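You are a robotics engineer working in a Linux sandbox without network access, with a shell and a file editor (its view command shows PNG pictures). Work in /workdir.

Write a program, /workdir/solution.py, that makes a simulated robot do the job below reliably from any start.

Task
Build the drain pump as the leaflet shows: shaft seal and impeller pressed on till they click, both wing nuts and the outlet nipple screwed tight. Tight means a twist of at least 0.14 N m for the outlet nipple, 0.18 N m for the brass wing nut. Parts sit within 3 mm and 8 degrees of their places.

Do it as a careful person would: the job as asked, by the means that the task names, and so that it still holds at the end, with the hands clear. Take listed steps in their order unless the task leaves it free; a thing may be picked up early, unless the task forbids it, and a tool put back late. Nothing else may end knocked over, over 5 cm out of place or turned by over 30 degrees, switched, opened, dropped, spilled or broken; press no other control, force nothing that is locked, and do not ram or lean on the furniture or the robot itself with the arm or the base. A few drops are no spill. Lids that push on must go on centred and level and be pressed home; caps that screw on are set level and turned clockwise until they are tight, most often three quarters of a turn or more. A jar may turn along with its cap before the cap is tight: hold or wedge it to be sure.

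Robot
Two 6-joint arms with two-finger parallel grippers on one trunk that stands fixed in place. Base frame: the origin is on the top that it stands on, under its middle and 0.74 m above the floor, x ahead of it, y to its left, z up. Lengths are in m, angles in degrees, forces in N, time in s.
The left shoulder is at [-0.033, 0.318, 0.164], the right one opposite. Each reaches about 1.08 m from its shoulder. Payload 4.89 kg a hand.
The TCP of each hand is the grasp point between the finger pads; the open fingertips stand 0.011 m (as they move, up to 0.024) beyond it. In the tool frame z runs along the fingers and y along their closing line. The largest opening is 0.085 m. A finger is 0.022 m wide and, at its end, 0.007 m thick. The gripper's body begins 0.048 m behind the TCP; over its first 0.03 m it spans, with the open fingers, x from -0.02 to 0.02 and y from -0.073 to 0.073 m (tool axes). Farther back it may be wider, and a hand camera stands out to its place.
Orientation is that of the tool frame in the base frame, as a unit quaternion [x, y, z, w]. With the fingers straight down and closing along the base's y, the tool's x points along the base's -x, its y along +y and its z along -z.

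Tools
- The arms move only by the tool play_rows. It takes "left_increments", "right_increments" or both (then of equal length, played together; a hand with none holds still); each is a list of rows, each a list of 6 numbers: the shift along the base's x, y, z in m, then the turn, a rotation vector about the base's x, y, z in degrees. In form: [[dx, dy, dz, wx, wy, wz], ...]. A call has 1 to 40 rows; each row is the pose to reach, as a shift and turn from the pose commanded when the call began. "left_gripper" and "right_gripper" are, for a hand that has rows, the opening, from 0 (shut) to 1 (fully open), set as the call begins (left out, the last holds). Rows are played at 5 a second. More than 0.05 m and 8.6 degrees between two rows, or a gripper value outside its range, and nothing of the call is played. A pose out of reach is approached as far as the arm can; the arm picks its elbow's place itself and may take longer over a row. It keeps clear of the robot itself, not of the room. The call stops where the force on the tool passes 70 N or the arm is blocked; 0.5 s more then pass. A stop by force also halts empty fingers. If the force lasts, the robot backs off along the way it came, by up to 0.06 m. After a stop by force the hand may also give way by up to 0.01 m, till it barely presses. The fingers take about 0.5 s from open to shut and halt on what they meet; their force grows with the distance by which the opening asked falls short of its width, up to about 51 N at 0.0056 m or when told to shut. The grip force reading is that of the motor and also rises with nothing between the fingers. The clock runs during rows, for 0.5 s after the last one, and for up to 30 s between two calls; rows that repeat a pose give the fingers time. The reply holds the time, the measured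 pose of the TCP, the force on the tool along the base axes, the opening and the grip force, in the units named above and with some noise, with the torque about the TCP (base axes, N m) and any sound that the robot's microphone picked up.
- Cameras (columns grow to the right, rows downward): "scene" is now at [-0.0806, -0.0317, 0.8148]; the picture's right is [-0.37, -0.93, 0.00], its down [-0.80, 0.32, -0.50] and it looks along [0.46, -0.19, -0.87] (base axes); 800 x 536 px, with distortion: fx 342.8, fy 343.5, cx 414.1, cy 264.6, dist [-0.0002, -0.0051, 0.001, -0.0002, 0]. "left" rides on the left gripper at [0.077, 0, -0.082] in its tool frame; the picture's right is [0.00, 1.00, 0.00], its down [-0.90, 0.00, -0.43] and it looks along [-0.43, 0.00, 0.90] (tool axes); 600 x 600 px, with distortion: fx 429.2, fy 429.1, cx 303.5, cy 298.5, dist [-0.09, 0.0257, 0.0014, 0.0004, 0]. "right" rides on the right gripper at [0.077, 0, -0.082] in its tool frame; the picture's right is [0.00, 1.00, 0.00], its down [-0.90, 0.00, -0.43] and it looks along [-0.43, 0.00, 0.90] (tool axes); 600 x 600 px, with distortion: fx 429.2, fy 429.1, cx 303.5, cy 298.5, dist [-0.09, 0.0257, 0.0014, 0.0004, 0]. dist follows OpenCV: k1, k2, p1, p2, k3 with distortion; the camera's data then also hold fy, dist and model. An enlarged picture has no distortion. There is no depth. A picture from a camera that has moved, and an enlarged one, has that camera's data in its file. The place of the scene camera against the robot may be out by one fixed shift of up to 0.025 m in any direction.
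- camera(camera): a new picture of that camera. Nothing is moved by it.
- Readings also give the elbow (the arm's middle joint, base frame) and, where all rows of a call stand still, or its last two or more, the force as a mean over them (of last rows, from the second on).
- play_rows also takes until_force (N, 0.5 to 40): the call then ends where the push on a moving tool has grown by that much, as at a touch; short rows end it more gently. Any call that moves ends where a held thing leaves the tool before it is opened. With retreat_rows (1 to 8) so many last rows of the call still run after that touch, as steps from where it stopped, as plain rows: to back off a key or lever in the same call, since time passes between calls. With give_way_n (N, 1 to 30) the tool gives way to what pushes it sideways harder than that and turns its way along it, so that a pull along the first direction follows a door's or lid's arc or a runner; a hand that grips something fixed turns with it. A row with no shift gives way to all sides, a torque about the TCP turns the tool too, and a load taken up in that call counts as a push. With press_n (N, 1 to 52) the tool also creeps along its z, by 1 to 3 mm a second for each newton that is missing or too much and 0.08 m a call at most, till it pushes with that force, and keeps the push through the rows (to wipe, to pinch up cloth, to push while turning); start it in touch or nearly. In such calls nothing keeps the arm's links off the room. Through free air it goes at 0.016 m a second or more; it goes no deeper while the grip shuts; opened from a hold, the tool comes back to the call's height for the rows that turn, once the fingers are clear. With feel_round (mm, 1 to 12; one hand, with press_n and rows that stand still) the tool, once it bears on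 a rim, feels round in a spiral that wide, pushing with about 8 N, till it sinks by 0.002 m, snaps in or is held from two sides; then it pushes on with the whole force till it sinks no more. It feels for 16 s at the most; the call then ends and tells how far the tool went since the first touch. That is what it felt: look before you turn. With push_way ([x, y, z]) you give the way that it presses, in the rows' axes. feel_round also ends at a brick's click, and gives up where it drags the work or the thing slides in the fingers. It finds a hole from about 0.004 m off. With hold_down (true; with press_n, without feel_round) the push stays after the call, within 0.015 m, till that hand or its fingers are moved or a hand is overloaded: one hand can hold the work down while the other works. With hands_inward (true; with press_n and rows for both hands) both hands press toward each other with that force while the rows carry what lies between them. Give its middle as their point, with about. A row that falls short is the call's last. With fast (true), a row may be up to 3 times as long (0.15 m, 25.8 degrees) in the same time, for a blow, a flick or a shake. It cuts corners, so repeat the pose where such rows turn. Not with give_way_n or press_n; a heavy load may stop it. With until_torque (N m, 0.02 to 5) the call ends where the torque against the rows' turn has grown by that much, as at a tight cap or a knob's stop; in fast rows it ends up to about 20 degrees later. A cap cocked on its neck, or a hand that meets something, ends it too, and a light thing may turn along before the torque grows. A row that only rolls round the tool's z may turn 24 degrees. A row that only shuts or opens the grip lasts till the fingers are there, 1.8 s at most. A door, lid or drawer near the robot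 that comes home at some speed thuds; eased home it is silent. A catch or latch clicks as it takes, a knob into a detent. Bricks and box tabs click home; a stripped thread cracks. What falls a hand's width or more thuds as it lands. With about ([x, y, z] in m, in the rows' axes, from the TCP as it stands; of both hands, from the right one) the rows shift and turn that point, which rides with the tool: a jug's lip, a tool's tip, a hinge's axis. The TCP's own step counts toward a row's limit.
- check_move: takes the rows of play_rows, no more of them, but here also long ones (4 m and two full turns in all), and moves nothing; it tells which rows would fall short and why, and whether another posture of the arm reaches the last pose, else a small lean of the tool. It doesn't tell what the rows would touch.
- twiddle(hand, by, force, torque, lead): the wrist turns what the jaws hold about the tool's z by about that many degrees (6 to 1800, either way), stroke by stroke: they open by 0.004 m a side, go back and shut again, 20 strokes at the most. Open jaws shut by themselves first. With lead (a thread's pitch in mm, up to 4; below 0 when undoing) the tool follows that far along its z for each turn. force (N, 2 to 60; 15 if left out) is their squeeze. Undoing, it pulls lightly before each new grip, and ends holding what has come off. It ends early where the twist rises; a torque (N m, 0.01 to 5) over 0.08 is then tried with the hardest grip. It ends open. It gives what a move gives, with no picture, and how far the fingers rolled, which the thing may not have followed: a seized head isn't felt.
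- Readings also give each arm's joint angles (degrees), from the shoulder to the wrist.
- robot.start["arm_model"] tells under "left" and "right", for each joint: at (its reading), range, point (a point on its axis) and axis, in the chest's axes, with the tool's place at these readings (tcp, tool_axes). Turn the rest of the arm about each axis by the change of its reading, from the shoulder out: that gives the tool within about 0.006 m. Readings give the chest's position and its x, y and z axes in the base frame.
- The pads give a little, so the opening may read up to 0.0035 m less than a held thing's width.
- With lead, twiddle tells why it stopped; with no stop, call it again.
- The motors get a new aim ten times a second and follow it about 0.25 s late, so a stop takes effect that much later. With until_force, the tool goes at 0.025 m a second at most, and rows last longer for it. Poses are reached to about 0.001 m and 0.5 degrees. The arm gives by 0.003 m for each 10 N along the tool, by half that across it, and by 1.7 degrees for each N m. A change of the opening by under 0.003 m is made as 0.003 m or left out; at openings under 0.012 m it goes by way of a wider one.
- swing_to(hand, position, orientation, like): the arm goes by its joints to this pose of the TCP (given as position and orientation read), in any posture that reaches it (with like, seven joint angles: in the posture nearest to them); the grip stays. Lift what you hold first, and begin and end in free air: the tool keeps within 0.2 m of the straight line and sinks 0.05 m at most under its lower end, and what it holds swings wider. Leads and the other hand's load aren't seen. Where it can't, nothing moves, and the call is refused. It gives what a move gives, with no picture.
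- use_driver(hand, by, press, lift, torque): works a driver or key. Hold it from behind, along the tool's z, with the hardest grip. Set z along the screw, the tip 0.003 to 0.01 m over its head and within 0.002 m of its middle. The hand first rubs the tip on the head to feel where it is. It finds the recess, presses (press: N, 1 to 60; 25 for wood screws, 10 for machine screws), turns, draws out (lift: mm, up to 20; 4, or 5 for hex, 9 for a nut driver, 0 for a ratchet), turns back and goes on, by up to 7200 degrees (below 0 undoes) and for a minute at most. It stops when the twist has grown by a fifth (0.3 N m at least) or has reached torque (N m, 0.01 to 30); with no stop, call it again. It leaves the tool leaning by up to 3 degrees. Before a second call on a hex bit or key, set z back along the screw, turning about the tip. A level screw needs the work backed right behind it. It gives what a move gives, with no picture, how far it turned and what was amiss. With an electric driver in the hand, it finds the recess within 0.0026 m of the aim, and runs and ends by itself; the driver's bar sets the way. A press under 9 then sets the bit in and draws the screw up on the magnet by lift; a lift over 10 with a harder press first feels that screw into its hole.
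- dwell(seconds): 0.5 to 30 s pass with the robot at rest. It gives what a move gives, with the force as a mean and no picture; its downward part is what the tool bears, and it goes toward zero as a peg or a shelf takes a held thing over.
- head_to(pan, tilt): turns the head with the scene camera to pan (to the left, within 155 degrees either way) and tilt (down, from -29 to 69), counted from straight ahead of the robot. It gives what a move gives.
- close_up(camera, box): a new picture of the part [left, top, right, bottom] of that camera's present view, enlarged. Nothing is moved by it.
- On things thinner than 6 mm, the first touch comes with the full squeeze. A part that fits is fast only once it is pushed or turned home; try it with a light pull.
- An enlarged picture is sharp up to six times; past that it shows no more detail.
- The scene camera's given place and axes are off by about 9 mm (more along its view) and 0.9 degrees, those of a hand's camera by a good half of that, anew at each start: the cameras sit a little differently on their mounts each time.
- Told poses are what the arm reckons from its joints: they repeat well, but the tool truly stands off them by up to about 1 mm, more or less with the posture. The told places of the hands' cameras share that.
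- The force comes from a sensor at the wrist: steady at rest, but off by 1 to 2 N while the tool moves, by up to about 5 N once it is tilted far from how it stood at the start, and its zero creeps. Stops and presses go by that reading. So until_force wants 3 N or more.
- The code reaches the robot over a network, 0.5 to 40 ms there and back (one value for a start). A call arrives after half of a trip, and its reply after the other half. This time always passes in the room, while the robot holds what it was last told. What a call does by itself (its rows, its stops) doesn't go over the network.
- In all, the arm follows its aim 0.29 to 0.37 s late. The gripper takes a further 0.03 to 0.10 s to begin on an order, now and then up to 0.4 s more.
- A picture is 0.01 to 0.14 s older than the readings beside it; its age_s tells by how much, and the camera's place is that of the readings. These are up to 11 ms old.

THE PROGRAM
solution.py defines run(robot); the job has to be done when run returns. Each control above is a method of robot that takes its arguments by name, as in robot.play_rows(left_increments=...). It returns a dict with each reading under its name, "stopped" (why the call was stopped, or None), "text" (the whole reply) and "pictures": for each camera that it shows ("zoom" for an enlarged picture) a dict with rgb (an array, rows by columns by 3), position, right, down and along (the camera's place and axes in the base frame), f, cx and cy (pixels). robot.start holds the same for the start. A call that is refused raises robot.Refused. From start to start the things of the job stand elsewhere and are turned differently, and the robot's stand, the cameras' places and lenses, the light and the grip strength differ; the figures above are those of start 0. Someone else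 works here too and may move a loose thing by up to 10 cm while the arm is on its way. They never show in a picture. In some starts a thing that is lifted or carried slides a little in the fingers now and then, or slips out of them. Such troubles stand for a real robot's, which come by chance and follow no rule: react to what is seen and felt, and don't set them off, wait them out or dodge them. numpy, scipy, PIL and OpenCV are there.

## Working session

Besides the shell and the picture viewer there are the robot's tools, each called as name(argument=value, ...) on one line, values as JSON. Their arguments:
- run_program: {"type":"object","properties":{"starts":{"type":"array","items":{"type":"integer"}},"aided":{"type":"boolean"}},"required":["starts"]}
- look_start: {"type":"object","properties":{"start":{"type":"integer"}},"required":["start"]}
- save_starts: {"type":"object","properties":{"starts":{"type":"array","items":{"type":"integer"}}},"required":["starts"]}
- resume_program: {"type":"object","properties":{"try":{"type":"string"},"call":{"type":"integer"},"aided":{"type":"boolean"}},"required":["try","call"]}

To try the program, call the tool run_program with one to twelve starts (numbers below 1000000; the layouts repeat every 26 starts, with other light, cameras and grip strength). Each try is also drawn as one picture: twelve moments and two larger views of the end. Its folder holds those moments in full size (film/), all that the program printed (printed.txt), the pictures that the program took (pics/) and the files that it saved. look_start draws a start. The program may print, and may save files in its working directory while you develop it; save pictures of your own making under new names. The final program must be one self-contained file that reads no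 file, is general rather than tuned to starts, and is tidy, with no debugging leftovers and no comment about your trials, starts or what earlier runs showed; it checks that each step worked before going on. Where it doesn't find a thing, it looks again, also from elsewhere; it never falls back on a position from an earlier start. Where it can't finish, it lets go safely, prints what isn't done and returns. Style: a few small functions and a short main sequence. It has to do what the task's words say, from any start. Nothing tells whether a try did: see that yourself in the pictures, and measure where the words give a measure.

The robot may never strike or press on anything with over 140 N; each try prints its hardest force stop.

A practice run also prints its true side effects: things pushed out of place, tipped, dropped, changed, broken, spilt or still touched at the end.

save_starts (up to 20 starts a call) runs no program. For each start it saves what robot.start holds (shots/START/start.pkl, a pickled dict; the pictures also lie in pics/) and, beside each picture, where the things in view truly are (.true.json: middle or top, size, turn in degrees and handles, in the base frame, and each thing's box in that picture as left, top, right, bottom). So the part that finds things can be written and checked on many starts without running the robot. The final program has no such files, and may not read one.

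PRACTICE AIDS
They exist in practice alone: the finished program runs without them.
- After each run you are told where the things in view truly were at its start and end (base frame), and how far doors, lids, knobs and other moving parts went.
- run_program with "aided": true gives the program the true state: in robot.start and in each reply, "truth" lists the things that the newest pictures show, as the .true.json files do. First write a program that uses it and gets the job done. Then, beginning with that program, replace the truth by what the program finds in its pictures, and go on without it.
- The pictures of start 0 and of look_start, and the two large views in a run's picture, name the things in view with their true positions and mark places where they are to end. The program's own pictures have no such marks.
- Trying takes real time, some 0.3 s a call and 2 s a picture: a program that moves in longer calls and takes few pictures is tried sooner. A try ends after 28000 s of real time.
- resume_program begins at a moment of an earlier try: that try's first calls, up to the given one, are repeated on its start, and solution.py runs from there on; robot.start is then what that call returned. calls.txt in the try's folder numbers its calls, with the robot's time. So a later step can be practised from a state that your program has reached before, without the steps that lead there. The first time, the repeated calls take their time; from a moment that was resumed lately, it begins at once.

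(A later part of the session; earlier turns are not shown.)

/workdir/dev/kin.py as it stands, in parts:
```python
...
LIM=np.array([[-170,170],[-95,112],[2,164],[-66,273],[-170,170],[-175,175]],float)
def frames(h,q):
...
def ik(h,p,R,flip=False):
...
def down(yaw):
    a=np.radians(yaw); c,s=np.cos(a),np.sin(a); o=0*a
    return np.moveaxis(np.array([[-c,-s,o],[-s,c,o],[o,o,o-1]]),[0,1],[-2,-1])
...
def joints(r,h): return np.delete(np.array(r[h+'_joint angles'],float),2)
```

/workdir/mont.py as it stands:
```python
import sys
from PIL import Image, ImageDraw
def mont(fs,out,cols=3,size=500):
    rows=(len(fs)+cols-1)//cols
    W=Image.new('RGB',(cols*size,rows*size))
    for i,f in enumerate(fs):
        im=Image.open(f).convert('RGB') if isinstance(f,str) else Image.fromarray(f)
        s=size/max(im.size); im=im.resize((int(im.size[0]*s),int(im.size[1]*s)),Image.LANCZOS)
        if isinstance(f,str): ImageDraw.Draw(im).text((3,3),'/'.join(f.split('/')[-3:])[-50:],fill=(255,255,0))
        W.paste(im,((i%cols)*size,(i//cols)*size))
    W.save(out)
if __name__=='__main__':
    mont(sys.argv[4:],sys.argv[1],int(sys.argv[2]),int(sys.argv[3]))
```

```bash
cd /workdir; python3 -c "
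import pickle
for s in range(26):
    st=pickle.load(open(f'shots/{s}/start.pkl','rb'))
    print(s,[round(x) for x in st['left_joint angles']],[round(x) for x in st['right_joint angles']],st['right_orientation'] if st['right_orientation']!=[0,1,0,0] else '')
"; rm runs/009_start21/survey.pkl; python3 - <<'E'
import pickle
from mont import mont
o,T=pickle.load(open('runs/008_start11/survey.pkl','rb'))
mont([o[i][1]['rgb'] for i in (5,6,7,8,9,10)],'v/a.png',3,500)
E
```

```text
0 [42, 10, 0, 85, 95, 90, 42] [-74, -10, 0, 110, 100, 90, -74] 
1 [28, 20, 0, 68, 89, 90, 28] [-74, -12, 0, 101, 89, 90, -74] [0.001, 1.0, 0.0, 0.001]
2 [32, 12, 0, 84, 96, 90, 32] [-98, -19, 0, 110, 90, 90, -98] 
3 [42, 10, 0, 78, 88, 90, 42] [-94, -16, 0, 109, 94, 90, -94] 
4 [-39, -16, 0, 99, 84, 90, -39] [40, 7, 0, 83, 90, 90, 40] [0.001, 1.0, 0.0, 0.0]
5 [38, 19, 0, 80, 98, 90, 38] [-51, -16, 0, 101, 85, 90, -51] [0.0, 1.0, 0.0, 0.001]
6 [42, 8, 0, 84, 92, 90, 42] [-31, -4, 0, 103, 99, 90, -31] [0.001, 1.0, 0.0, 0.0]
7 [37, 18, 0, 79, 96, 90, 37] [-29, -26, 0, 114, 88, 90, -29] [-0.001, 1.0, -0.001, 0.001]
8 [40, 7, 0, 80, 87, 90, 40] [14, 0, 0, 101, 101, 90, 14] 
9 [40, 20, 0, 72, 92, 90, 40] [-27, -24, 0, 109, 85, 90, -27] [0.0, 1.0, 0.001, 0.001]
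10 [-37, -16, 0, 109, 93, 90, -37] [35, 15, 0, 81, 96, 90, 35] [0.0, 1.0, 0.0, 0.001]
11 [37, 17, 0, 80, 97, 90, 37] [0, 14, 0, 83, 98, 90, 0] [0.0, 1.0, 0.0, 0.001]
12 [42, 9, 0, 77, 86, 90, 42] [-49, -6, 0, 94, 87, 90, -50] 
13 [42, 9, 0, 81, 90, 90, 42] [-74, -11, 0, 96, 85, 90, -74] [-0.001, 1.0, 0.001, 0.001]
14 [37, 17, 0, 80, 97, 90, 37] [-73, -8, 0, 97, 88, 90, -73] [0.0, 1.0, -0.001, 0.0]
15 [28, 20, 0, 70, 90, 90, 28] [-40, -25, 0, 114, 89, 90, -40] 
16 [34, 14, 0, 82, 96, 90, 34] [-93, -14, 0, 100, 86, 90, -93] [0.001, 1.0, 0.001, 0.001]
17 [40, 20, 0, 71, 92, 90, 40] [-38, -37, 0, 122, 85, 90, -38] 
18 [42, 9, 0, 84, 93, 90, 42] [-23, -41, 0, 113, 73, 90, -23] [0.0, 1.0, -0.001, 0.001]
19 [38, 5, 0, 96, 101, 90, 38] [-42, -32, 0, 122, 90, 90, -42] 
20 [41, 7, 0, 83, 90, 90, 41] [-74, -11, 0, 106, 95, 90, -74] 
21 [34, 14, 0, 83, 97, 90, 34] [157, -83, 0, 91, 7, 90, 157] [0.0, 1.0, 0.0, 0.001]
22 [39, 20, 0, 64, 84, 90, 39] [-49, -21, 0, 106, 85, 90, -49] [0.0, 1.0, -0.001, -0.001]
23 [38, 18, 0, 79, 97, 90, 38] [-73, 7, 0, 80, 87, 90, -73] 
24 [42, 10, 0, 92, 101, 90, 42] [-34, -18, 0, 113, 96, 90, -33] [0.001, 1.0, 0.0, -0.001]
25 [28, 21, 0, 66, 87, 90, 28] [-33, 0, 0, 92, 93, 90, -33] [0.001, 1.0, 0.0, 0.0]
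```

View /workdir/v/a.png

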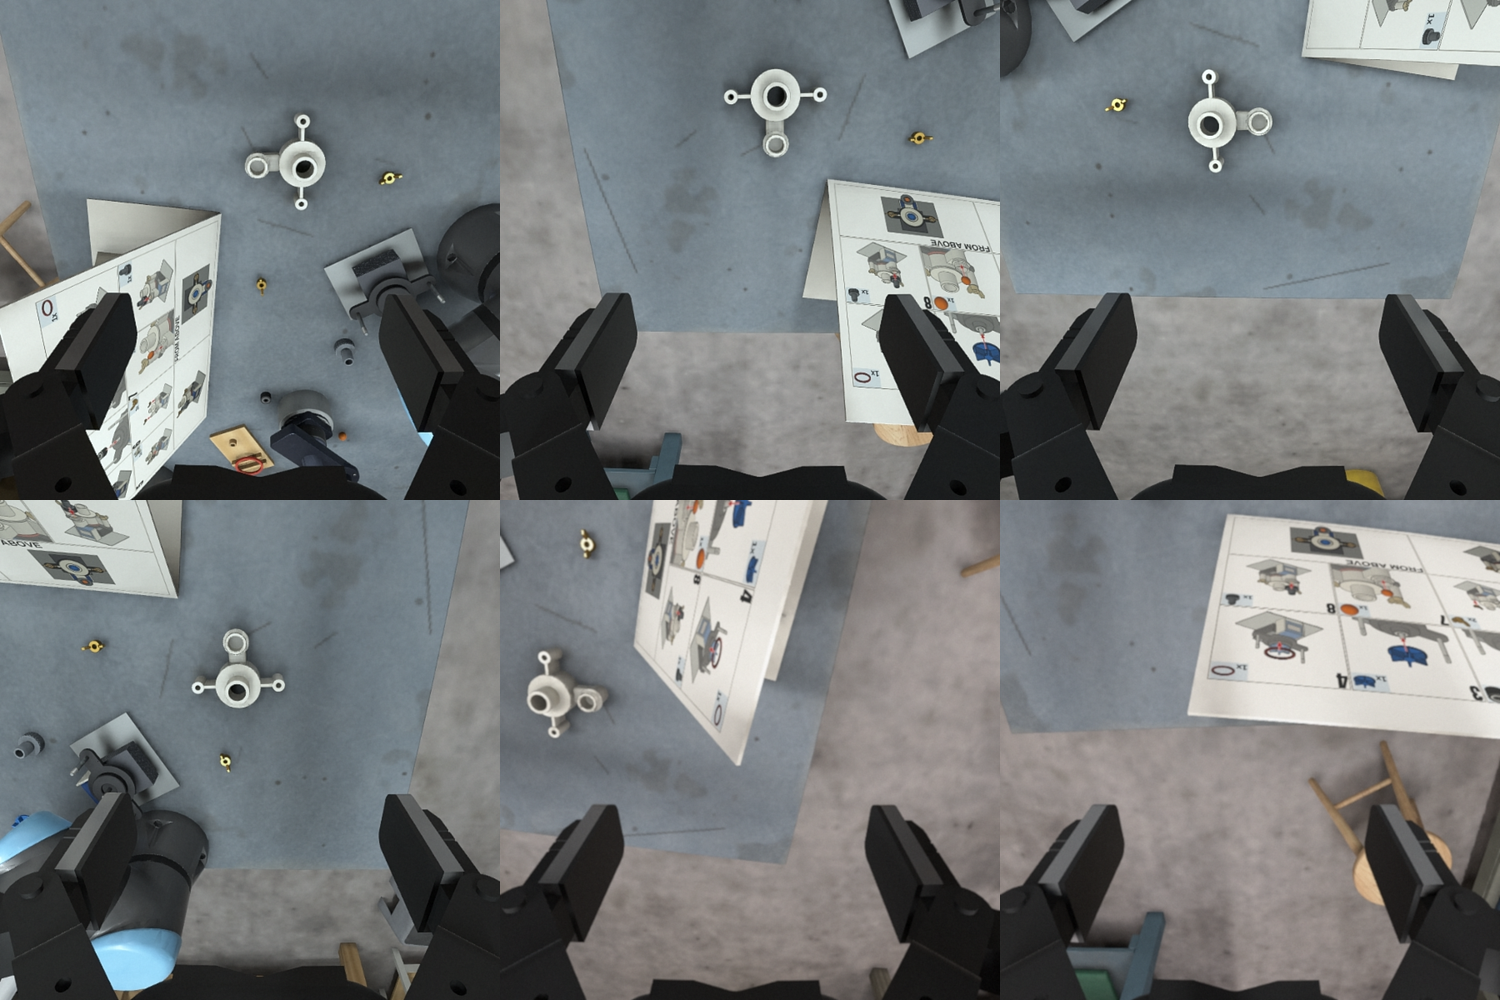

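```bash
cd /workdir
cat dev/kin.py > solution.py; cat >> solution.py <<'E'
import pickle,re
def run(robot):
    r=robot.start; h='right'
    T=r['truth']; out=[]
    def rel(h,P,Rs):
        p0=np.array(r[h+'_position']); R0=Rot.from_quat(r[h+'_orientation'])
        return [list(np.r_[p-p0,(Rot.from_matrix(R)*R0.inv()).as_rotvec(degrees=True)]) for p,R in zip(P,Rs)]
    def goq(h,q1,**kw):
        nonlocal r
        q0=joints(r,h); n=int((np.abs(q1-q0)/[3,3,3,4,4,5]).max())+2
        F=frames(h,np.r_[np.linspace(q0,q1,n)[1:],[q1]*2]); n+=1
        for i in range(0,n,20):
            r=robot.play_rows(**{h+'_increments':rel(h,F['p'][i:i+20],F['R'][i:i+20])},**kw)
            if r['stopped']: print(h,q1.round(),joints(r,h),r['stopped']); return
    def qof(h,p,q7):
        q=ik(h,p,down(np.array(0.)))[0]; q[5]=q7; return q
    q=joints(r,'left'); goq('left',qof('left',np.array(r['left_position'])*[1,1,0]+[0,0,0.39],q[5])); goq('left',qof('left',[0.5,0.35,0.39],0))
    def view(name,target,size,q7,dist,tilt):
        yaw=(ik(h,target,down(np.array(0.)))[0][5]-q7)
        R=(Rot.from_euler('z',yaw,degrees=True)*Rot.from_euler('y',-tilt,degrees=True)).as_matrix()@down(np.array(0.))
        p=np.array(target)-R@np.array([-0.43,0,0.903])*dist-R@np.array([0.077,0,-0.082])
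        q=ik(h,p,R)[0]
        if not ((q>LIM[:,0])&(q<LIM[:,1])).all(): print('skip',name,q7,tilt); return
        up=lambda q:qof(h,frames(h,q)['p'][0]*[1,1,0]+[0,0,max(0.2,p[2])],q[5])
        if not out or out[-1][0]!=name or tilt or out[-1][4]: goq(h,up(joints(r,h))); goq(h,up(q))
        goq(h,q)
        half=min(size/dist*430,280)
        c=robot.close_up(camera=h,box=[int(303-half),int(298-half),int(303+half),int(298+half)])
        out.append((name,c['pictures']['zoom'],{a:b for a,b in c.items() if a not in('pictures',)},target,tilt))
    def at(n,z):
        c=[t for t in T if n in t['name']][0]['centre']; return np.array([c[0],c[1],z])
    for a in (-120,-60,0,60,120): view('motor',at('motor',0.08),0.095,a,0.21,0)
    for a in (-90,90): view('motor',at('motor',0.06),0.09,a,0.26,35)
    for a in (-150,-60,30,120): view('housing',at('housing',0.04),0.07,a,0.18,0)
    for a in (-90,90): view('housing',at('housing',0.04),0.07,a,0.2,35)
    for n,z,s in (('nipple',0.02,0.03),('nut',0.009,0.022),('impeller',0.007,0.028),('ball',0.008,0.02),('ring',0.02,0.075),('seal',0.006,0.02)):
        for a in (-150,-60,40): view(n,at(n,z),s,a,0.17,0)
        view(n,at(n,z),s,-90 if n in('nipple','ball','impeller') else 0,0.19,28)
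    pickle.dump(out,open('views.pkl','wb'))
E
```

```text
(no output)
```

run_program(starts=[7], aided=true)

```text
start 7: the program ran to its end; ended at 335 s after 139 calls; force stops 0; side effects: none; picture: runs/010_start7/film.png
truly, at the start (base frame, m): drain pump motor middle [0.347, -0.416, 0.056], turned 39.0 degrees; sealing ring middle [0.101, -0.072, 0.022], turned -54.0 degrees; pump housing middle [0.517, -0.526, 0.029], turned -18.0 degrees; check ball middle [0.221, -0.182, 0.008], turned 40.0 degrees; shaft seal middle [0.182, 0.022, 0.006], turned -175.0 degrees; impeller middle [0.324, -0.279, 0.007], turned 58.0 degrees; brass wing nut middle [0.473, -0.371, 0.009], turned 158.0 degrees; brass wing nut middle [0.405, -0.65, 0.009], turned 130.0 degrees; outlet nipple middle [0.373, -0.572, 0.02], turned -144.0 degrees; leaflet middle [0.478, -0.132, 0.133], turned -41.0 degrees
truly, at the end (base frame, m): drain pump motor middle [0.347, -0.416, 0.056], turned 39.0 degrees; sealing ring middle [0.101, -0.072, 0.022], turned -54.0 degrees; pump housing middle [0.45, -0.572, 0.029], turned -17.0 degrees; check ball middle [0.221, -0.182, 0.008], turned 40.0 degrees; shaft seal middle [0.182, 0.022, 0.006], turned -175.0 degrees; impeller middle [0.324, -0.279, 0.007], turned 58.0 degrees; brass wing nut middle [0.473, -0.371, 0.009], turned 158.0 degrees; small parts board middle [0.118, -0.096, 0.01], turned -54.0 degrees; leaflet middle [0.478, -0.132, 0.133], turned -41.0 degrees
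skip seal 0 28
```

```bash
cd /workdir; python3 - <<'E'
import pickle
from mont import mont
o=pickle.load(open('runs/010_start7/views.pkl','rb'))
for i,x in enumerate(o): print(i,x[0],x[4],[t['centre'] for t in x[2]['truth'] if 'housing' in t['name']],end=';')
mont([o[i][1]['rgb'] for i in (1,2,5,8,11,16,20,21,23,24,31,33,34,35,28,13)],'v/a.png',4,400)
E
```

```text
0 motor 0 [[0.517, -0.526, 0.029]];1 motor 0 [[0.517, -0.526, 0.029]];2 motor 0 [[0.517, -0.526, 0.029]];3 motor 0 [[0.517, -0.526, 0.029]];4 motor 0 [[0.517, -0.526, 0.029]];5 motor 35 [[0.517, -0.526, 0.029]];6 motor 35 [[0.517, -0.526, 0.029]];7 housing 0 [[0.45, -0.572, 0.029]];8 housing 0 [[0.45, -0.572, 0.029]];9 housing 0 [[0.45, -0.572, 0.029]];10 housing 0 [[0.45, -0.572, 0.029]];11 housing 35 [[0.45, -0.572, 0.029]];12 housing 35 [[0.45, -0.572, 0.029]];13 nipple 0 [[0.45, -0.572, 0.029]];14 nipple 0 [[0.45, -0.572, 0.029]];15 nipple 0 [[0.45, -0.572, 0.029]];16 nipple 28 [[0.45, -0.572, 0.029]];17 nut 0 [[0.45, -0.572, 0.029]];18 nut 0 [[0.45, -0.572, 0.029]];19 nut 0 [[0.45, -0.572, 0.029]];20 nut 28 [[0.45, -0.572, 0.029]];21 impeller 0 [[0.45, -0.572, 0.029]];22 impeller 0 [[0.45, -0.572, 0.029]];23 impeller 0 [[0.45, -0.572, 0.029]];24 impeller 28 [[0.45, -0.572, 0.029]];25 ball 0 [[0.45, -0.572, 0.029]];26 ball 0 [[0.45, -0.572, 0.029]];27 ball 0 [[0.45, -0.572, 0.029]];28 ball 28 [[0.45, -0.572, 0.029]];29 ring 0 [[0.45, -0.572, 0.029]];30 ring 0 [[0.45, -0.572, 0.029]];31 ring 0 [[0.45, -0.572, 0.029]];32 ring 28 [[0.45, -0.572, 0.029]];33 seal 0 [[0.45, -0.572, 0.029]];34 seal 0 [[0.45, -0.572, 0.029]];35 seal 0 [[0.45, -0.572, 0.029]];
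```

View /workdir/v/a.png

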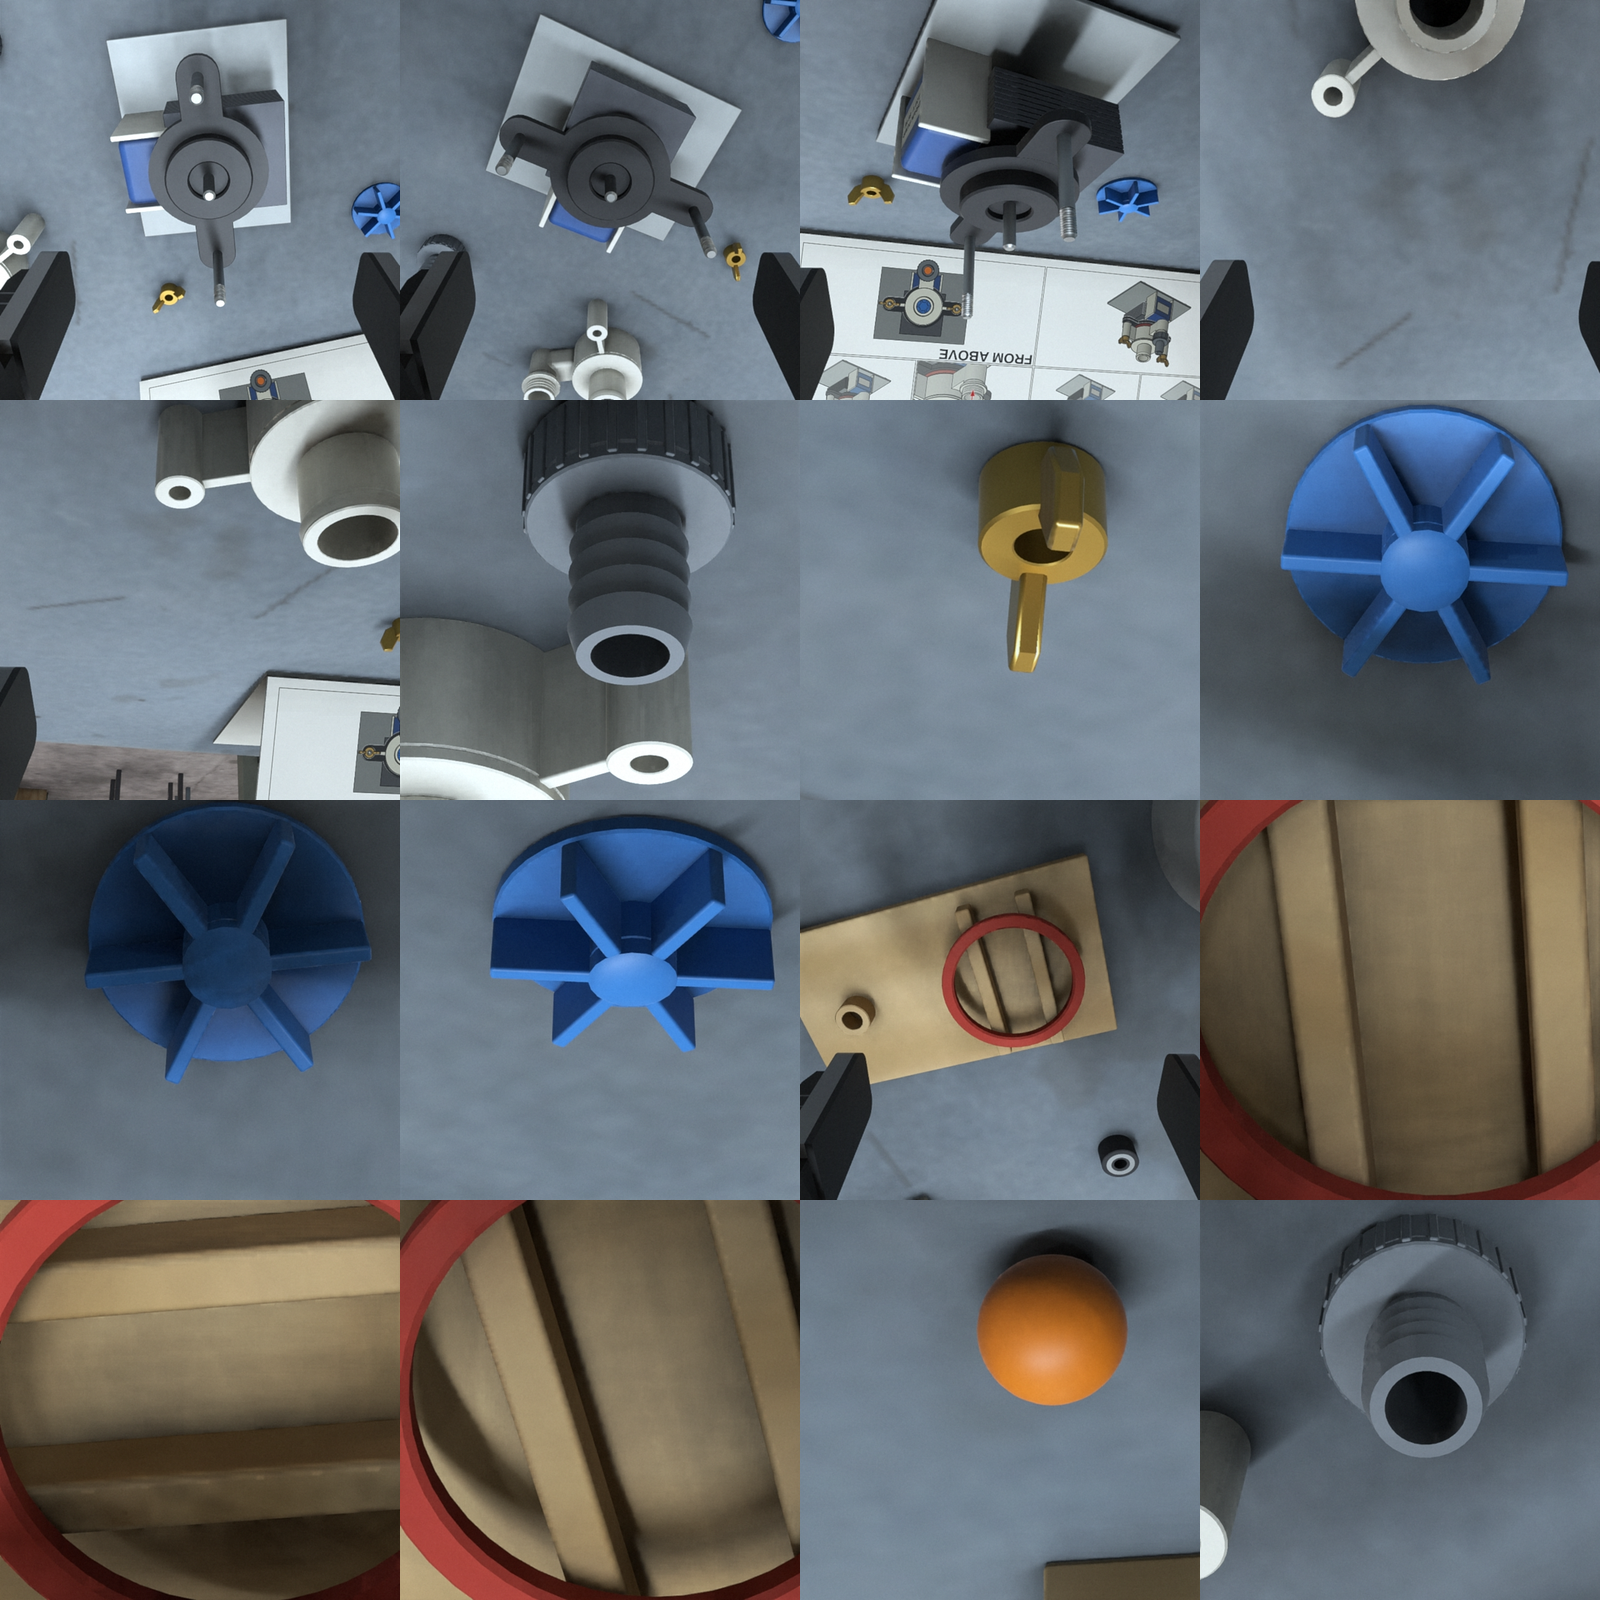

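```bash
cd /workdir; python3 - <<'E'
s=open('solution.py').read()
a=s.index("    for a in (-120,-60,0,60,120)")
s=s[:a].replace("[t for t in T if n in t['name']]","[t for t in r['truth'] if t['name'].endswith(n)]")+'''    view('housing',at('housing',0.04),0.08,0,0.2,0)
    hp=at('housing',0.04)+[0,0.0,0]
    for a in (-150,-60,30,120): view('housing',hp,0.075,a,0.19,0)
    for a in (-90,0,90): view('housing',hp,0.075,a,0.2,40)
    view('seal',at('seal',0.006),0.04,-60,0.17,0)
    sp=at('seal',0.006)
    for a in (-150,-60,40): view('seal',sp,0.02,a,0.17,0)
    view('seal',sp,0.02,-90,0.19,28)
    pickle.dump(out,open('views.pkl','wb'))
'''
open('solution.py','w').write(s)
E
cat > dev/vis.py <<'E'
import numpy as np, cv2
from scipy.spatial.transform import Rotation as Rot
from scipy.ndimage import map_coordinates
from scipy.optimize import least_squares
UP=np.array([0,0,1.])
def turn(v): return Rot.from_rotvec(v).as_matrix()
class View:
    def __init__(s,pic,mount=np.zeros(6)):
        s.rgb=pic['rgb']; s.f=pic['f']; s.c=np.array([pic['cx'],pic['cy']])
        s.p0=np.array(pic['position']); s.R0=Rot.from_matrix(np.array([pic['right'],pic['down'],pic['along']]).T).as_matrix()
        s.img=np.sqrt(cv2.GaussianBlur(s.rgb.astype(np.float32),(0,0),1.0)+4)
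        s.set(mount)
    def set(s,m): s.p=s.p0+s.R0@m[:3]; s.R=s.R0@turn(m[3:])
    def project(s,P):
        q=(P-s.p)@s.R; return s.f*q[...,:2]/q[...,2:]+s.c
    def ray(s,uv):
        uv=np.asarray(uv,float); return np.concatenate([(uv-s.c)/s.f,np.ones(uv.shape[:-1]+(1,))],-1)@s.R.T
    def onz(s,uv,z):
        d=s.ray(uv); return s.p+d*(z-s.p[2])/d[...,2:]
def hidden(solids,P,eye):
    d=eye-P; d/=np.linalg.norm(d,axis=1,keepdims=True); hid=np.zeros(len(P),bool); e=0.0004
    for s in solids:
        t=(np.array([s[-2]+e,s[-1]-e])-P[:,2:])/d[:,2:]; lo,hi=np.maximum(t.min(1),0),t.max(1)
        o=P[:,:2]-s[:2]
        if len(s)==5:
            a=(d[:,:2]**2).sum(1)+1e-12; m=-(o*d[:,:2]).sum(1)/a
            w=m*m-((o*o).sum(1)-(s[2]-e)**2)/a; w=np.sqrt(np.maximum(w,0))
            lo,hi=np.maximum(lo,m-w),np.minimum(hi,m+w)
        else:
            for k in (0,1):
                t=(np.array([-1,1])*(s[2+k]-e)-o[:,k:k+1])/(d[:,k:k+1]+1e-12); lo,hi=np.maximum(lo,t.min(1)),np.minimum(hi,t.max(1))
        hid|=hi>lo
    return hid
def edges(view,uv,n,reach):
    s=np.linspace(-reach,reach,41); t=n[:,::-1]*[1,-1]; step=s[1]-s[0]
    prof=0
    for k in (-2,0,2):
        g=(uv[:,None]+s[:,None]*n[:,None]+k*t[:,None]).astype(np.float32)
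        prof=prof+cv2.remap(view.img,g[...,0],g[...,1],cv2.INTER_CUBIC,borderMode=cv2.BORDER_REPLICATE)/3
    from scipy.ndimage import gaussian_filter1d
    g=np.linalg.norm(gaussian_filter1d(prof,max(0.7,0.7/step),axis=1,order=1,mode='nearest'),axis=2)/step
    peak=(g[:,1:-1]>=g[:,:-2])&(g[:,1:-1]>g[:,2:])
    k=(peak*np.sqrt(g[:,1:-1])*np.exp(-(s[1:-1]/reach)**2)).argmax(1)+1; i=np.arange(len(k))
    a,b,c=g[i,k-1],g[i,k],g[i,k+1]
    off=s[k]+step*np.clip(0.5*(a-c)/np.minimum(a-2*b+c,-1e-9),-1,1)
    return off,b*peak[i,k-1]
E
cd dev; cat > t5.py <<'E'
# click-free helper: draw mm grid on plane z for a view, in part frame
from vis import *
import pickle,sys
sys.path.insert(0,'..')
from mont import mont
def ortho(v,c,yaw,z,half,res):
    g=np.arange(-half,half,res); X,Y=np.meshgrid(g,-g); R=turn([0,0,np.radians(yaw)])
    P=np.stack([X,Y,0*X+z],-1)@R.T+[c[0],c[1],0]
    uv=v.project(P).astype(np.float32); return cv2.remap(v.rgb,uv[...,0],uv[...,1],cv2.INTER_LINEAR)
E
```

```text
(no output)
```

run_program(starts=[7], aided=true)

```text
start 7: the program ran to its end; ended at 128 s after 53 calls; force stops 0; side effects: none; picture: runs/011_start7/film.png
truly, at the start (base frame, m): drain pump motor middle [0.347, -0.416, 0.056], turned 39.0 degrees; sealing ring middle [0.101, -0.072, 0.022], turned -54.0 degrees; pump housing middle [0.517, -0.526, 0.029], turned -18.0 degrees; check ball middle [0.221, -0.182, 0.008], turned 40.0 degrees; shaft seal middle [0.182, 0.022, 0.006], turned -175.0 degrees; impeller middle [0.324, -0.279, 0.007], turned 58.0 degrees; brass wing nut middle [0.473, -0.371, 0.009], turned 158.0 degrees; brass wing nut middle [0.405, -0.65, 0.009], turned 130.0 degrees; outlet nipple middle [0.373, -0.572, 0.02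], turned -144.0 degrees; leaflet middle [0.478, -0.132, 0.133], turned -41.0 degrees
truly, at the end (base frame, m): drain pump motor middle [0.347, -0.416, 0.056], turned 39.0 degrees; sealing ring middle [0.101, -0.072, 0.022], turned -54.0 degrees; pump housing middle [0.508, -0.446, 0.029], turned -21.0 degrees; check ball middle [0.221, -0.182, 0.008], turned 40.0 degrees; shaft seal middle [0.182, 0.022, 0.006], turned -175.0 degrees; impeller middle [0.324, -0.279, 0.007], turned 58.0 degrees; brass wing nut middle [0.473, -0.371, 0.009], turned 158.0 degrees; brass wing nut middle [0.405, -0.65, 0.009], turned 130.0 degrees; outlet nipple middle [0.373, -0.572, 0.02], turned -144.0 degrees; small parts board middle [0.118, -0.096, 0.01], turned -54.0 degrees; leaflet middle [0.481, -0.122, 0.133], turned -41.0 degrees
```

```bash
cd /workdir; python3 - <<'E'
import pickle
from mont import mont
o=pickle.load(open('runs/011_start7/views.pkl','rb'))
for i,x in enumerate(o): print(i,x[0],x[4],x[3],[(t['centre'],t['yaw']) for t in x[2]['truth'] if 'housing' in t['name']],end=';')
mont([o[i][1]['rgb'] for i in (2,5,6,7,10,12)],'v/a.png',3,480)
E
```

```text
0 housing 0 [ 0.517 -0.526  0.04 ] [([0.517, -0.526, 0.029], -18.0)];1 housing 0 [ 0.517 -0.526  0.04 ] [([0.508, -0.446, 0.029], -21.0)];2 housing 0 [ 0.517 -0.526  0.04 ] [([0.508, -0.446, 0.029], -21.0)];3 housing 0 [ 0.517 -0.526  0.04 ] [([0.508, -0.446, 0.029], -21.0)];4 housing 0 [ 0.517 -0.526  0.04 ] [([0.508, -0.446, 0.029], -21.0)];5 housing 40 [ 0.517 -0.526  0.04 ] [([0.508, -0.446, 0.029], -21.0)];6 housing 40 [ 0.517 -0.526  0.04 ] [([0.508, -0.446, 0.029], -21.0)];7 housing 40 [ 0.517 -0.526  0.04 ] [([0.508, -0.446, 0.029], -21.0)];8 seal 0 [0.182 0.022 0.006] [([0.508, -0.446, 0.029], -21.0)];9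 seal 0 [0.182 0.022 0.006] [([0.508, -0.446, 0.029], -21.0)];10 seal 0 [0.182 0.022 0.006] [([0.508, -0.446, 0.029], -21.0)];11 seal 0 [0.182 0.022 0.006] [([0.508, -0.446, 0.029], -21.0)];12 seal 28 [0.182 0.022 0.006] [([0.508, -0.446, 0.029], -21.0)];
```

View /workdir/v/a.png

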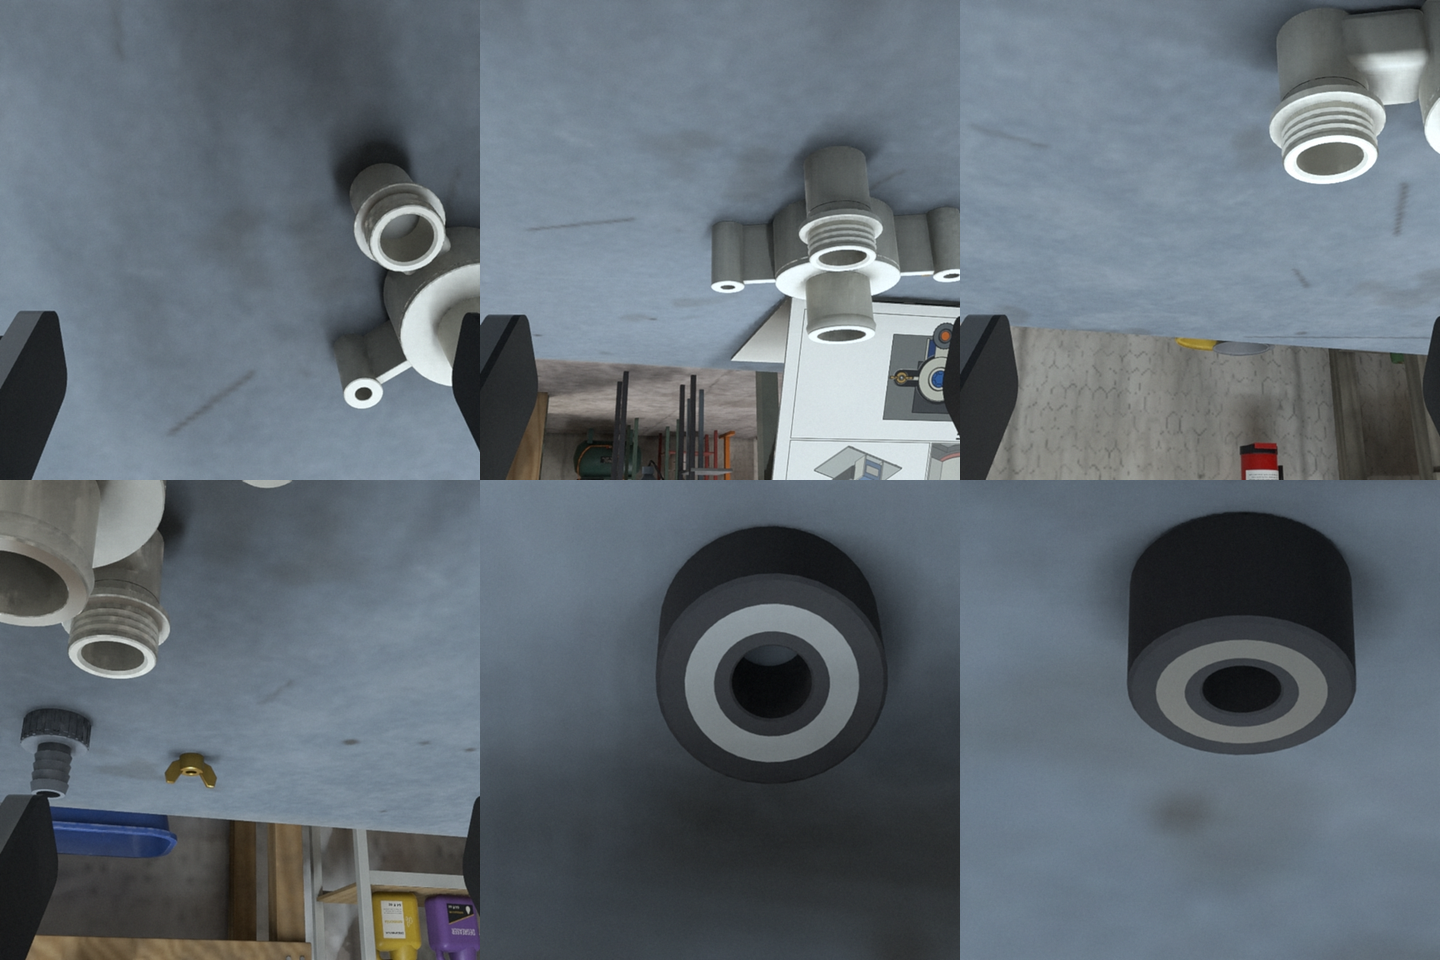

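```bash
cd /workdir/dev
cat > dims.py <<'E'
from vis import *
import pickle,sys
sys.path.insert(0,'..')
from mont import mont
def box(x0,x1,y0,y1,z): return [((x0,y0,z),(x1,y0,z)),((x1,y0,z),(x1,y1,z)),((x1,y1,z),(x0,y1,z)),((x0,y1,z),(x0,y0,z))]
def motor(p):
    g=lambda k,v:p.setdefault(k,v)
    sx,sz,sr,st=g('sx',52.5),g('sz',111),g('sr',3),g('st',2.3); fz=g('fz',72); fr=g('fr',32); bz=g('bz',79); br=g('br',23); aw=g('aw',10.5); pz=g('pz',3); lz=g('lz',50); cz=g('cz',55)
    hz=g('hz',97)
    rims=[(sx,0,st,sz),(-sx,0,st,sz),(0,0,g('ht',2.3),hz),(0,0,br,bz),(0,0,g('rr',10.8),bz),(0,0,fr,fz,20,160),(0,0,fr,fz,200,340),(sx,0,aw,fz,-90,90),(-sx,0,aw,fz,90,270),(0,0,br,fz),(0,0,fr,g('fz0',66),20,160),(0,0,fr,p['fz0'],200,340)]
    lines=box(-g('px',70),p['px'],g('py0',-55),g('py1',55),pz)+box(-g('lx',32),p['lx'],g('ly0',-22),g('ly1',45),lz)[1:]
    for a in(-1,1):
        for b in(-1,1): lines.append(((a*32,b*aw,fz),(a*sx,b*aw,fz)))
        for x in (g('c0',21.5),g('c1',24.5)): lines.append(((a*x,-24,cz),(a*x,g('cy',-53),cz)))
        lines.append(((a*p['c0'],p['cy'],cz),(a*p['c1'],p['cy'],cz)))
    walls=[(sx,0,sr,fz,sz-12),(-sx,0,sr,fz,sz-12),(0,0,g('hr',3),bz,hz-1)]
    solids=[(0,0,fr,66,fz),(0,0,br,fz,bz),(0,0,62,aw,66,fz),(0,11.5,32,33.5,3,lz),(0,-38,24.5,15,3,cz),(0,0,25,lz,66),(sx,0,3,fz,sz),(-sx,0,3,fz,sz),(0,0,3,bz,hz)]
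    return rims,lines,walls,solids
def housing(p):
    g=lambda k,v:p.setdefault(k,v)
    ex,er,ez,eh=g('ex',52.5),g('er',8),g('ez',26),g('eh',3.6); br,bz=g('br',29),g('bz',32); sr,sz,sb=g('sr',15),g('sz',58),g('sb',11.5); oy,oz,orr,ob=g('oy',-55),g('oz',44),g('or',12),g('ob',9.5); cr,cz=g('cr',15.5),g('cz',32)
    rims=[(a*ex,0,r,ez) for a in(-1,1) for r in(er,eh)]+[(0,0,br,bz),(0,0,sr,sz),(0,0,sb,sz),(0,oy,orr,oz),(0,oy,ob,oz),(0,oy,cr,cz),(0,0,br,g('z0',0))]+[(a*ex,0,er,g('ez0',0)) for a in(-1,1)]
    lines=[((a*30,b*g('ww',2),g('wz',26)),(a*44,b*p['ww'],p['wz'])) for a in(-1,1) for b in(-1,1)]
    walls=[(a*ex,0,er,4,ez) for a in(-1,1)]+[(0,0,br,2,bz),(0,0,g('sw',14.5),bz,sz-7),(0,oy,g('ow',13),6,cz-3)]
    solids=[(0,0,br,0,bz),(0,0,sr,bz,sz),(ex,0,er,0,ez),(-ex,0,er,0,ez),(0,oy,13,0,oz),(0,oy,cr,cz-2,cz),(0,0,50,2,0,26),(0,-35,10,12,2,22)]
    return rims,lines,walls,solids
def seal(p):
    g=lambda k,v:p.setdefault(k,v)
    return [(0,0,g('r',10),g('h',12)),(0,0,g('w1',7.5),p['h']),(0,0,g('w0',5),p['h']),(0,0,g('b',3.4),p['h']),(0,0,p['r'],g('z0',0))],[],[(0,0,p['r'],0,12)],[(0,0,10,0,12)]
def nipple(p):
    g=lambda k,v:p.setdefault(k,v)
    return [(0,0,g('t',7.5),g('h',40)),(0,0,g('b',5.5),p['h']),(0,0,g('c',16.3),g('cz',15)),(0,0,g('c0',16.5),g('z0',0))],[],[(0,0,g('cw',17),0,14),(0,0,g('bw',8.5),17,35)],[(0,0,16.5,0,15),(0,0,8.5,15,39)]
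def nut(p):
    g=lambda k,v:p.setdefault(k,v)
    r,h,t=g('r',7.5),g('h',9),g('t',1.5); L=[]
    for a in(-1,1):
        for b in(-1,1): L+=[((a*g('x0',6),b*t,g('z0',9.5)),(a*g('x1',10.5),b*t,g('z1',18))),((a*p['x1'],b*t,p['z1']),(a*g('x2',14.5),b*t,p['z1']))]
        L.append(((a*p['x2'],-t,p['z1']),(a*p['x2'],t,p['z1'])))
    return [(0,0,r,h,20,160),(0,0,r,h,200,340),(0,0,g('b',3.4),h),(0,0,r,g('zb',0))],L,[(0,0,r,0,9)],[(0,0,7.5,0,9),(12,0,3.5,1.5,6,17),(-12,0,3.5,1.5,6,17)]
def impeller(p):
    g=lambda k,v:p.setdefault(k,v)
    L=[];t=g('t',1.1);vz=g('vz',13);vr=g('vr',20)
    for a in np.radians(np.arange(0,360,60)):
        R=turn([0,0,a]); L+=[(R@(7,b*t,vz),R@(vr,b*t,vz)) for b in(-1,1)]+[(R@(vr,-t,vz),R@(vr,t,vz))]
    return [(0,0,g('r',21),g('dz',2.5)),(0,0,g('hr',6.3),g('hz',13)),(0,0,p['r'],g('z0',0))],L,[],[(0,0,21,0,2.5),(0,0,6.3,0,13)]
def ring(p):
    g=lambda k,v:p.setdefault(k,v)
    return [(0,0,g('R',29),g('h',5)),(0,0,g('r',24.5),p['h']),(0,0,p['R'],g('z0',0),-60,-59),(0,0,p['R'],p['z0']),(0,0,p['r'],p['z0'])],[],[],[]
def sample(m,eye):
    rims,lines,walls,solids=m; P=[];T=[];I=[]
    for i,c in enumerate(rims):
        a=np.radians(np.linspace(*(c[4:] or (0,360)),36,endpoint=False)); P.append(np.c_[c[0]+c[2]*np.cos(a),c[1]+c[2]*np.sin(a),0*a+c[3]]); T.append(np.c_[-np.sin(a),np.cos(a),0*a])
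    lines=list(lines)
    for x,y,r,z0,z1 in walls:
        d=eye[:2]*1000-(x,y); a0=np.arctan2(d[1],d[0]); da=np.arccos(min(r/np.hypot(*d),1))
        for a in(a0-da,a0+da): lines.append(((x+r*np.cos(a),y+r*np.sin(a),z0),(x+r*np.cos(a),y+r*np.sin(a),z1)))
    for a,b in lines:
        a,b=np.array(a,float),np.array(b,float); P.append(np.linspace(a,b,12)[1:-1]); T.append(np.tile((b-a)/np.linalg.norm(b-a),(10,1)))
    return np.vstack(P)/1000,np.vstack(T)
def world(fn,p,pose,v,mask=False):
    R=turn([0,0,pose[3]]); eye=(v.p-pose[:3])@R; m=fn(p); P,T=sample(m,eye)
    W=P@R.T+pose[:3]
    if not mask: return W
    uv=v.project(W); t=v.project(W+1e-4*T@R.T)-uv; n=t[:,::-1]*[1,-1]/np.linalg.norm(t,axis=1,keepdims=True)
    ok=~hidden([np.array(s)/1000 for s in m[3]],P,eye)&(uv>5).all(1)&(uv<595).all(1)
    if fn is ring:
        out=((P[:,:2]*(eye[:2]-P[:,:2])).sum(1)>0); ok[108:144]&=out[108:144]; ok[144:]&=~out[144:]; ok[72:108]=False
    return uv,n,ok
def fit(items,mount,freep,freem,reach,sig=1.5):
    # items: list of dict(fn,p,pose,views,zfree)
    obs=[]
    for it in items:
        for v in it['views']:
            v.set(mount); uv,n,ok=world(it['fn'],it['p'],it['pose'],v,True); px=v.f/np.linalg.norm(it['pose'][:3]+[0,0,.02]-v.p)/1000
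            off,s=edges(v,uv,n,max(reach*px,2.5)); ok&=s>0.08
            obs.append((it,v,uv+off[:,None]*n,n,ok*np.minimum(s/0.4,1)/px))
    x0=np.r_[mount*1000,np.concatenate([np.r_[it['pose']*[1000,1000,1000,50],list(it['p'].values())] for it in items])]
    def put(x):
        k=6
        for it in items:
            it['pose']=x[k:k+4]/[1000,1000,1000,50]; k+=4
            for n in it['p']: it['p'][n]=x[k]; k+=1
    def res(x):
        put(x); r=[]
        for it,v,e,n,w in obs: v.set(x[:6]/1000); r.append(((v.project(world(it['fn'],it['p'],it['pose'],v))-e)*n).sum(1)*w)
        return np.concatenate(r)
    free=np.r_[[freem]*6,np.concatenate([np.r_[True,True,it.get('zfree',False),True,[freep and k not in it.get('fix',()) for k in it['p']]] for it in items])].astype(bool)
    x=x0.copy(); r=res(x); J=np.array([(res(x+1e-3*e)-r)/1e-3 for e in np.eye(len(x))[free]]).T; d=np.zeros(free.sum()); c=max(reach/3,0.06)
    for _ in range(15):
        w=1/(1+((r+J@d)/c)**2)**2; d=-np.linalg.solve((J.T*w)@J+np.eye(len(d))*0.02,(J.T*w)@r)
    x[free]+=d; r=res(x); nz=np.concatenate([o[4] for o in obs])>0
    return x[:6]/1000,np.median(abs(r[nz]))
def draw(it,v,mount):
    v.set(mount); uv,n,ok=world(it['fn'],it['p'],it['pose'],v,True); im=np.clip((v.rgb/255.)**0.6*255,0,255).astype(np.uint8).copy()
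    for u in uv[ok]: cv2.circle(im,(int(u[0]*8),int(u[1]*8)),8,(255,0,255),-1,cv2.LINE_AA,3)
    return im
A=pickle.load(open('../runs/010_start7/views.pkl','rb')); B=pickle.load(open('../runs/011_start7/views.pkl','rb'))
def item(fn,src,x,y,yaw,z=0,**k):
    p={}; fn(p); return dict(fn=fn,p=p,pose=np.array([x,y,z,np.radians(yaw)]),views=[View(s[1]) for s in src],**k)
if __name__=='__main__':
    # mount from seal centres picked by hand-free blob, then the rest
    S=item(seal,B[8:13],.182,.022,0,fix=['h'])
    uvs=[]
    for v in S['views']:
        g=cv2.GaussianBlur(v.rgb.mean(2),(0,0),2); dark=cv2.morphologyEx((g<0.45*np.percentile(g,70)).astype(np.uint8),cv2.MORPH_CLOSE,np.ones((5,5)))
        best=None
        uv,n,ok=world(seal,S['p'],S['pose'],v,True); gx=cv2.Sobel(v.img.mean(2),cv2.CV_32F,1,0); gy=cv2.Sobel(v.img.mean(2),cv2.CV_32F,0,1); G=cv2.GaussianBlur(np.hypot(gx,gy),(0,0),2)
        sh=np.stack(np.meshgrid(np.arange(-150,150,2),np.arange(-150,150,2)),-1).reshape(-1,2)
        q=np.clip((uv[ok][None]+sh[:,None]).astype(int),0,599); sc=np.minimum(G[q[...,1],q[...,0]],2).mean(1); uvs.append(v.project(np.array([.182,.022,.012]))+sh[sc.argmax()])
    def r0(x):
        o=[]
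        for v,u in zip(S['views'],uvs): v.set(x[:6]); o.append(v.project(np.array([x[6],x[7],.012]))-u)
        return np.r_[np.concatenate(o),x[:3]/.005,x[3:6]/.008]
    s=least_squares(r0,np.r_[np.zeros(6),.182,.022],x_scale=.001); mount=s.x[:6]; S['pose'][:2]=s.x[6:]; print(s.x.round(4),s.fun.round(1))
    for r in(1,.5,.3): mount,e=fit([S],mount,r<1,True,r); print(mount.round(4),e,S['pose'].round(4))
    M=item(motor,A[0:7],.347,-.416,39,fix=['sz'])
    for r in(4,3,2): mount,e=fit([S,M] if r<1 else [M],mount,False,True,r); print(mount.round(4),e,M['pose'].round(4))
    for r in(3,2,2,1.5,1,.7,.5): mount,e=fit([M],mount,True,True,r); print(mount.round(4),e,M['pose'].round(4))
    print({k:round(float(v),2) for k,v in M['p'].items()})
    pickle.dump((mount,M['p'],M['pose'],S['p'],S['pose']),open('fit1.pkl','wb'))
    mont([draw(M,M['views'][i],mount) for i in(2,5)],'../v/a.png',2,750)
E
time python3 dims.py
```

```text
[-0.0035  0.0006 -0.0022 -0.0412 -0.0018 -0.0009  0.1818  0.023 ] [ 0.3  2.1  2.8  1.5 -4.8 -1.2  1.6 -3.2  0.2  1.9 -0.7  0.1 -0.4 -5.2
 -0.2 -0.1]
[-0.0027  0.0014 -0.0103 -0.0361 -0.0074 -0.0003] 0.09536543755357113 [0.182  0.0229 0.     0.    ]
[-0.0024  0.0015 -0.011  -0.0357 -0.0091  0.0001] 0.06617132452121324 [0.182  0.0229 0.     0.    ]
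[-0.0023  0.0015 -0.0114 -0.0358 -0.0097  0.0003] 0.06440595932814361 [0.182  0.0229 0.     0.    ]
[-0.0021  0.0032 -0.0125 -0.0308 -0.0089  0.0069] 0.8503282752648732 [ 0.3478 -0.4162  0.      0.6721]
[-0.0022  0.0023 -0.0124 -0.0355 -0.0082  0.0117] 0.6868658429656194 [ 0.348  -0.4162  0.      0.6683]
[-0.0022  0.0007 -0.0121 -0.0431 -0.0081  0.0116] 0.5512297938665289 [ 0.3481 -0.4162  0.      0.6679]
[-0.0026  0.0022 -0.0137 -0.0312 -0.0065  0.012 ] 0.2955905373710651 [ 0.348  -0.4163  0.      0.6695]
[-0.0024  0.005  -0.0133 -0.0159 -0.0073  0.0099] 0.15449336482309414 [ 0.348  -0.4164  0.      0.6708]
[-0.0025  0.0051 -0.013  -0.0154 -0.0069  0.0084] 0.1295015189350956 [ 0.3479 -0.4163  0.      0.6724]
[-0.0025  0.0052 -0.0129 -0.0147 -0.0068  0.0079] 0.12185565049375419 [ 0.3479 -0.4164  0.      0.6729]
[-0.0026  0.0054 -0.0128 -0.0139 -0.0065  0.008 ] 0.11619245358137195 [ 0.348  -0.4164  0.      0.6728]
[-0.0026  0.0054 -0.0128 -0.0136 -0.0064  0.0082] 0.11259297807770072 [ 0.348  -0.4164  0.      0.6727]
[-0.0026  0.0055 -0.0129 -0.0134 -0.0063  0.0084] 0.1102364187740337 [ 0.348  -0.4164  0.      0.6724]
{'sx': 52.69, 'sz': 111.0, 'sr': 2.87, 'st': 2.01, 'fz': 65.23, 'fr': 33.4, 'bz': 74.04, 'br': 23.88, 'aw': 11.03, 'pz': 5.11, 'lz': 48.91, 'cz': 55.22, 'hz': 93.67, 'ht': 2.12, 'rr': 11.45, 'fz0': 65.2, 'px': 70.5, 'py0': -55.48, 'py1': 55.07, 'lx': 32.26, 'ly0': -22.0, 'ly1': 45.34, 'c0': 21.2, 'c1': 24.27, 'cy': -52.64, 'hr': 2.93}
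real	0m4.889s
user	0m5.271s
sys	0m0.424s
```

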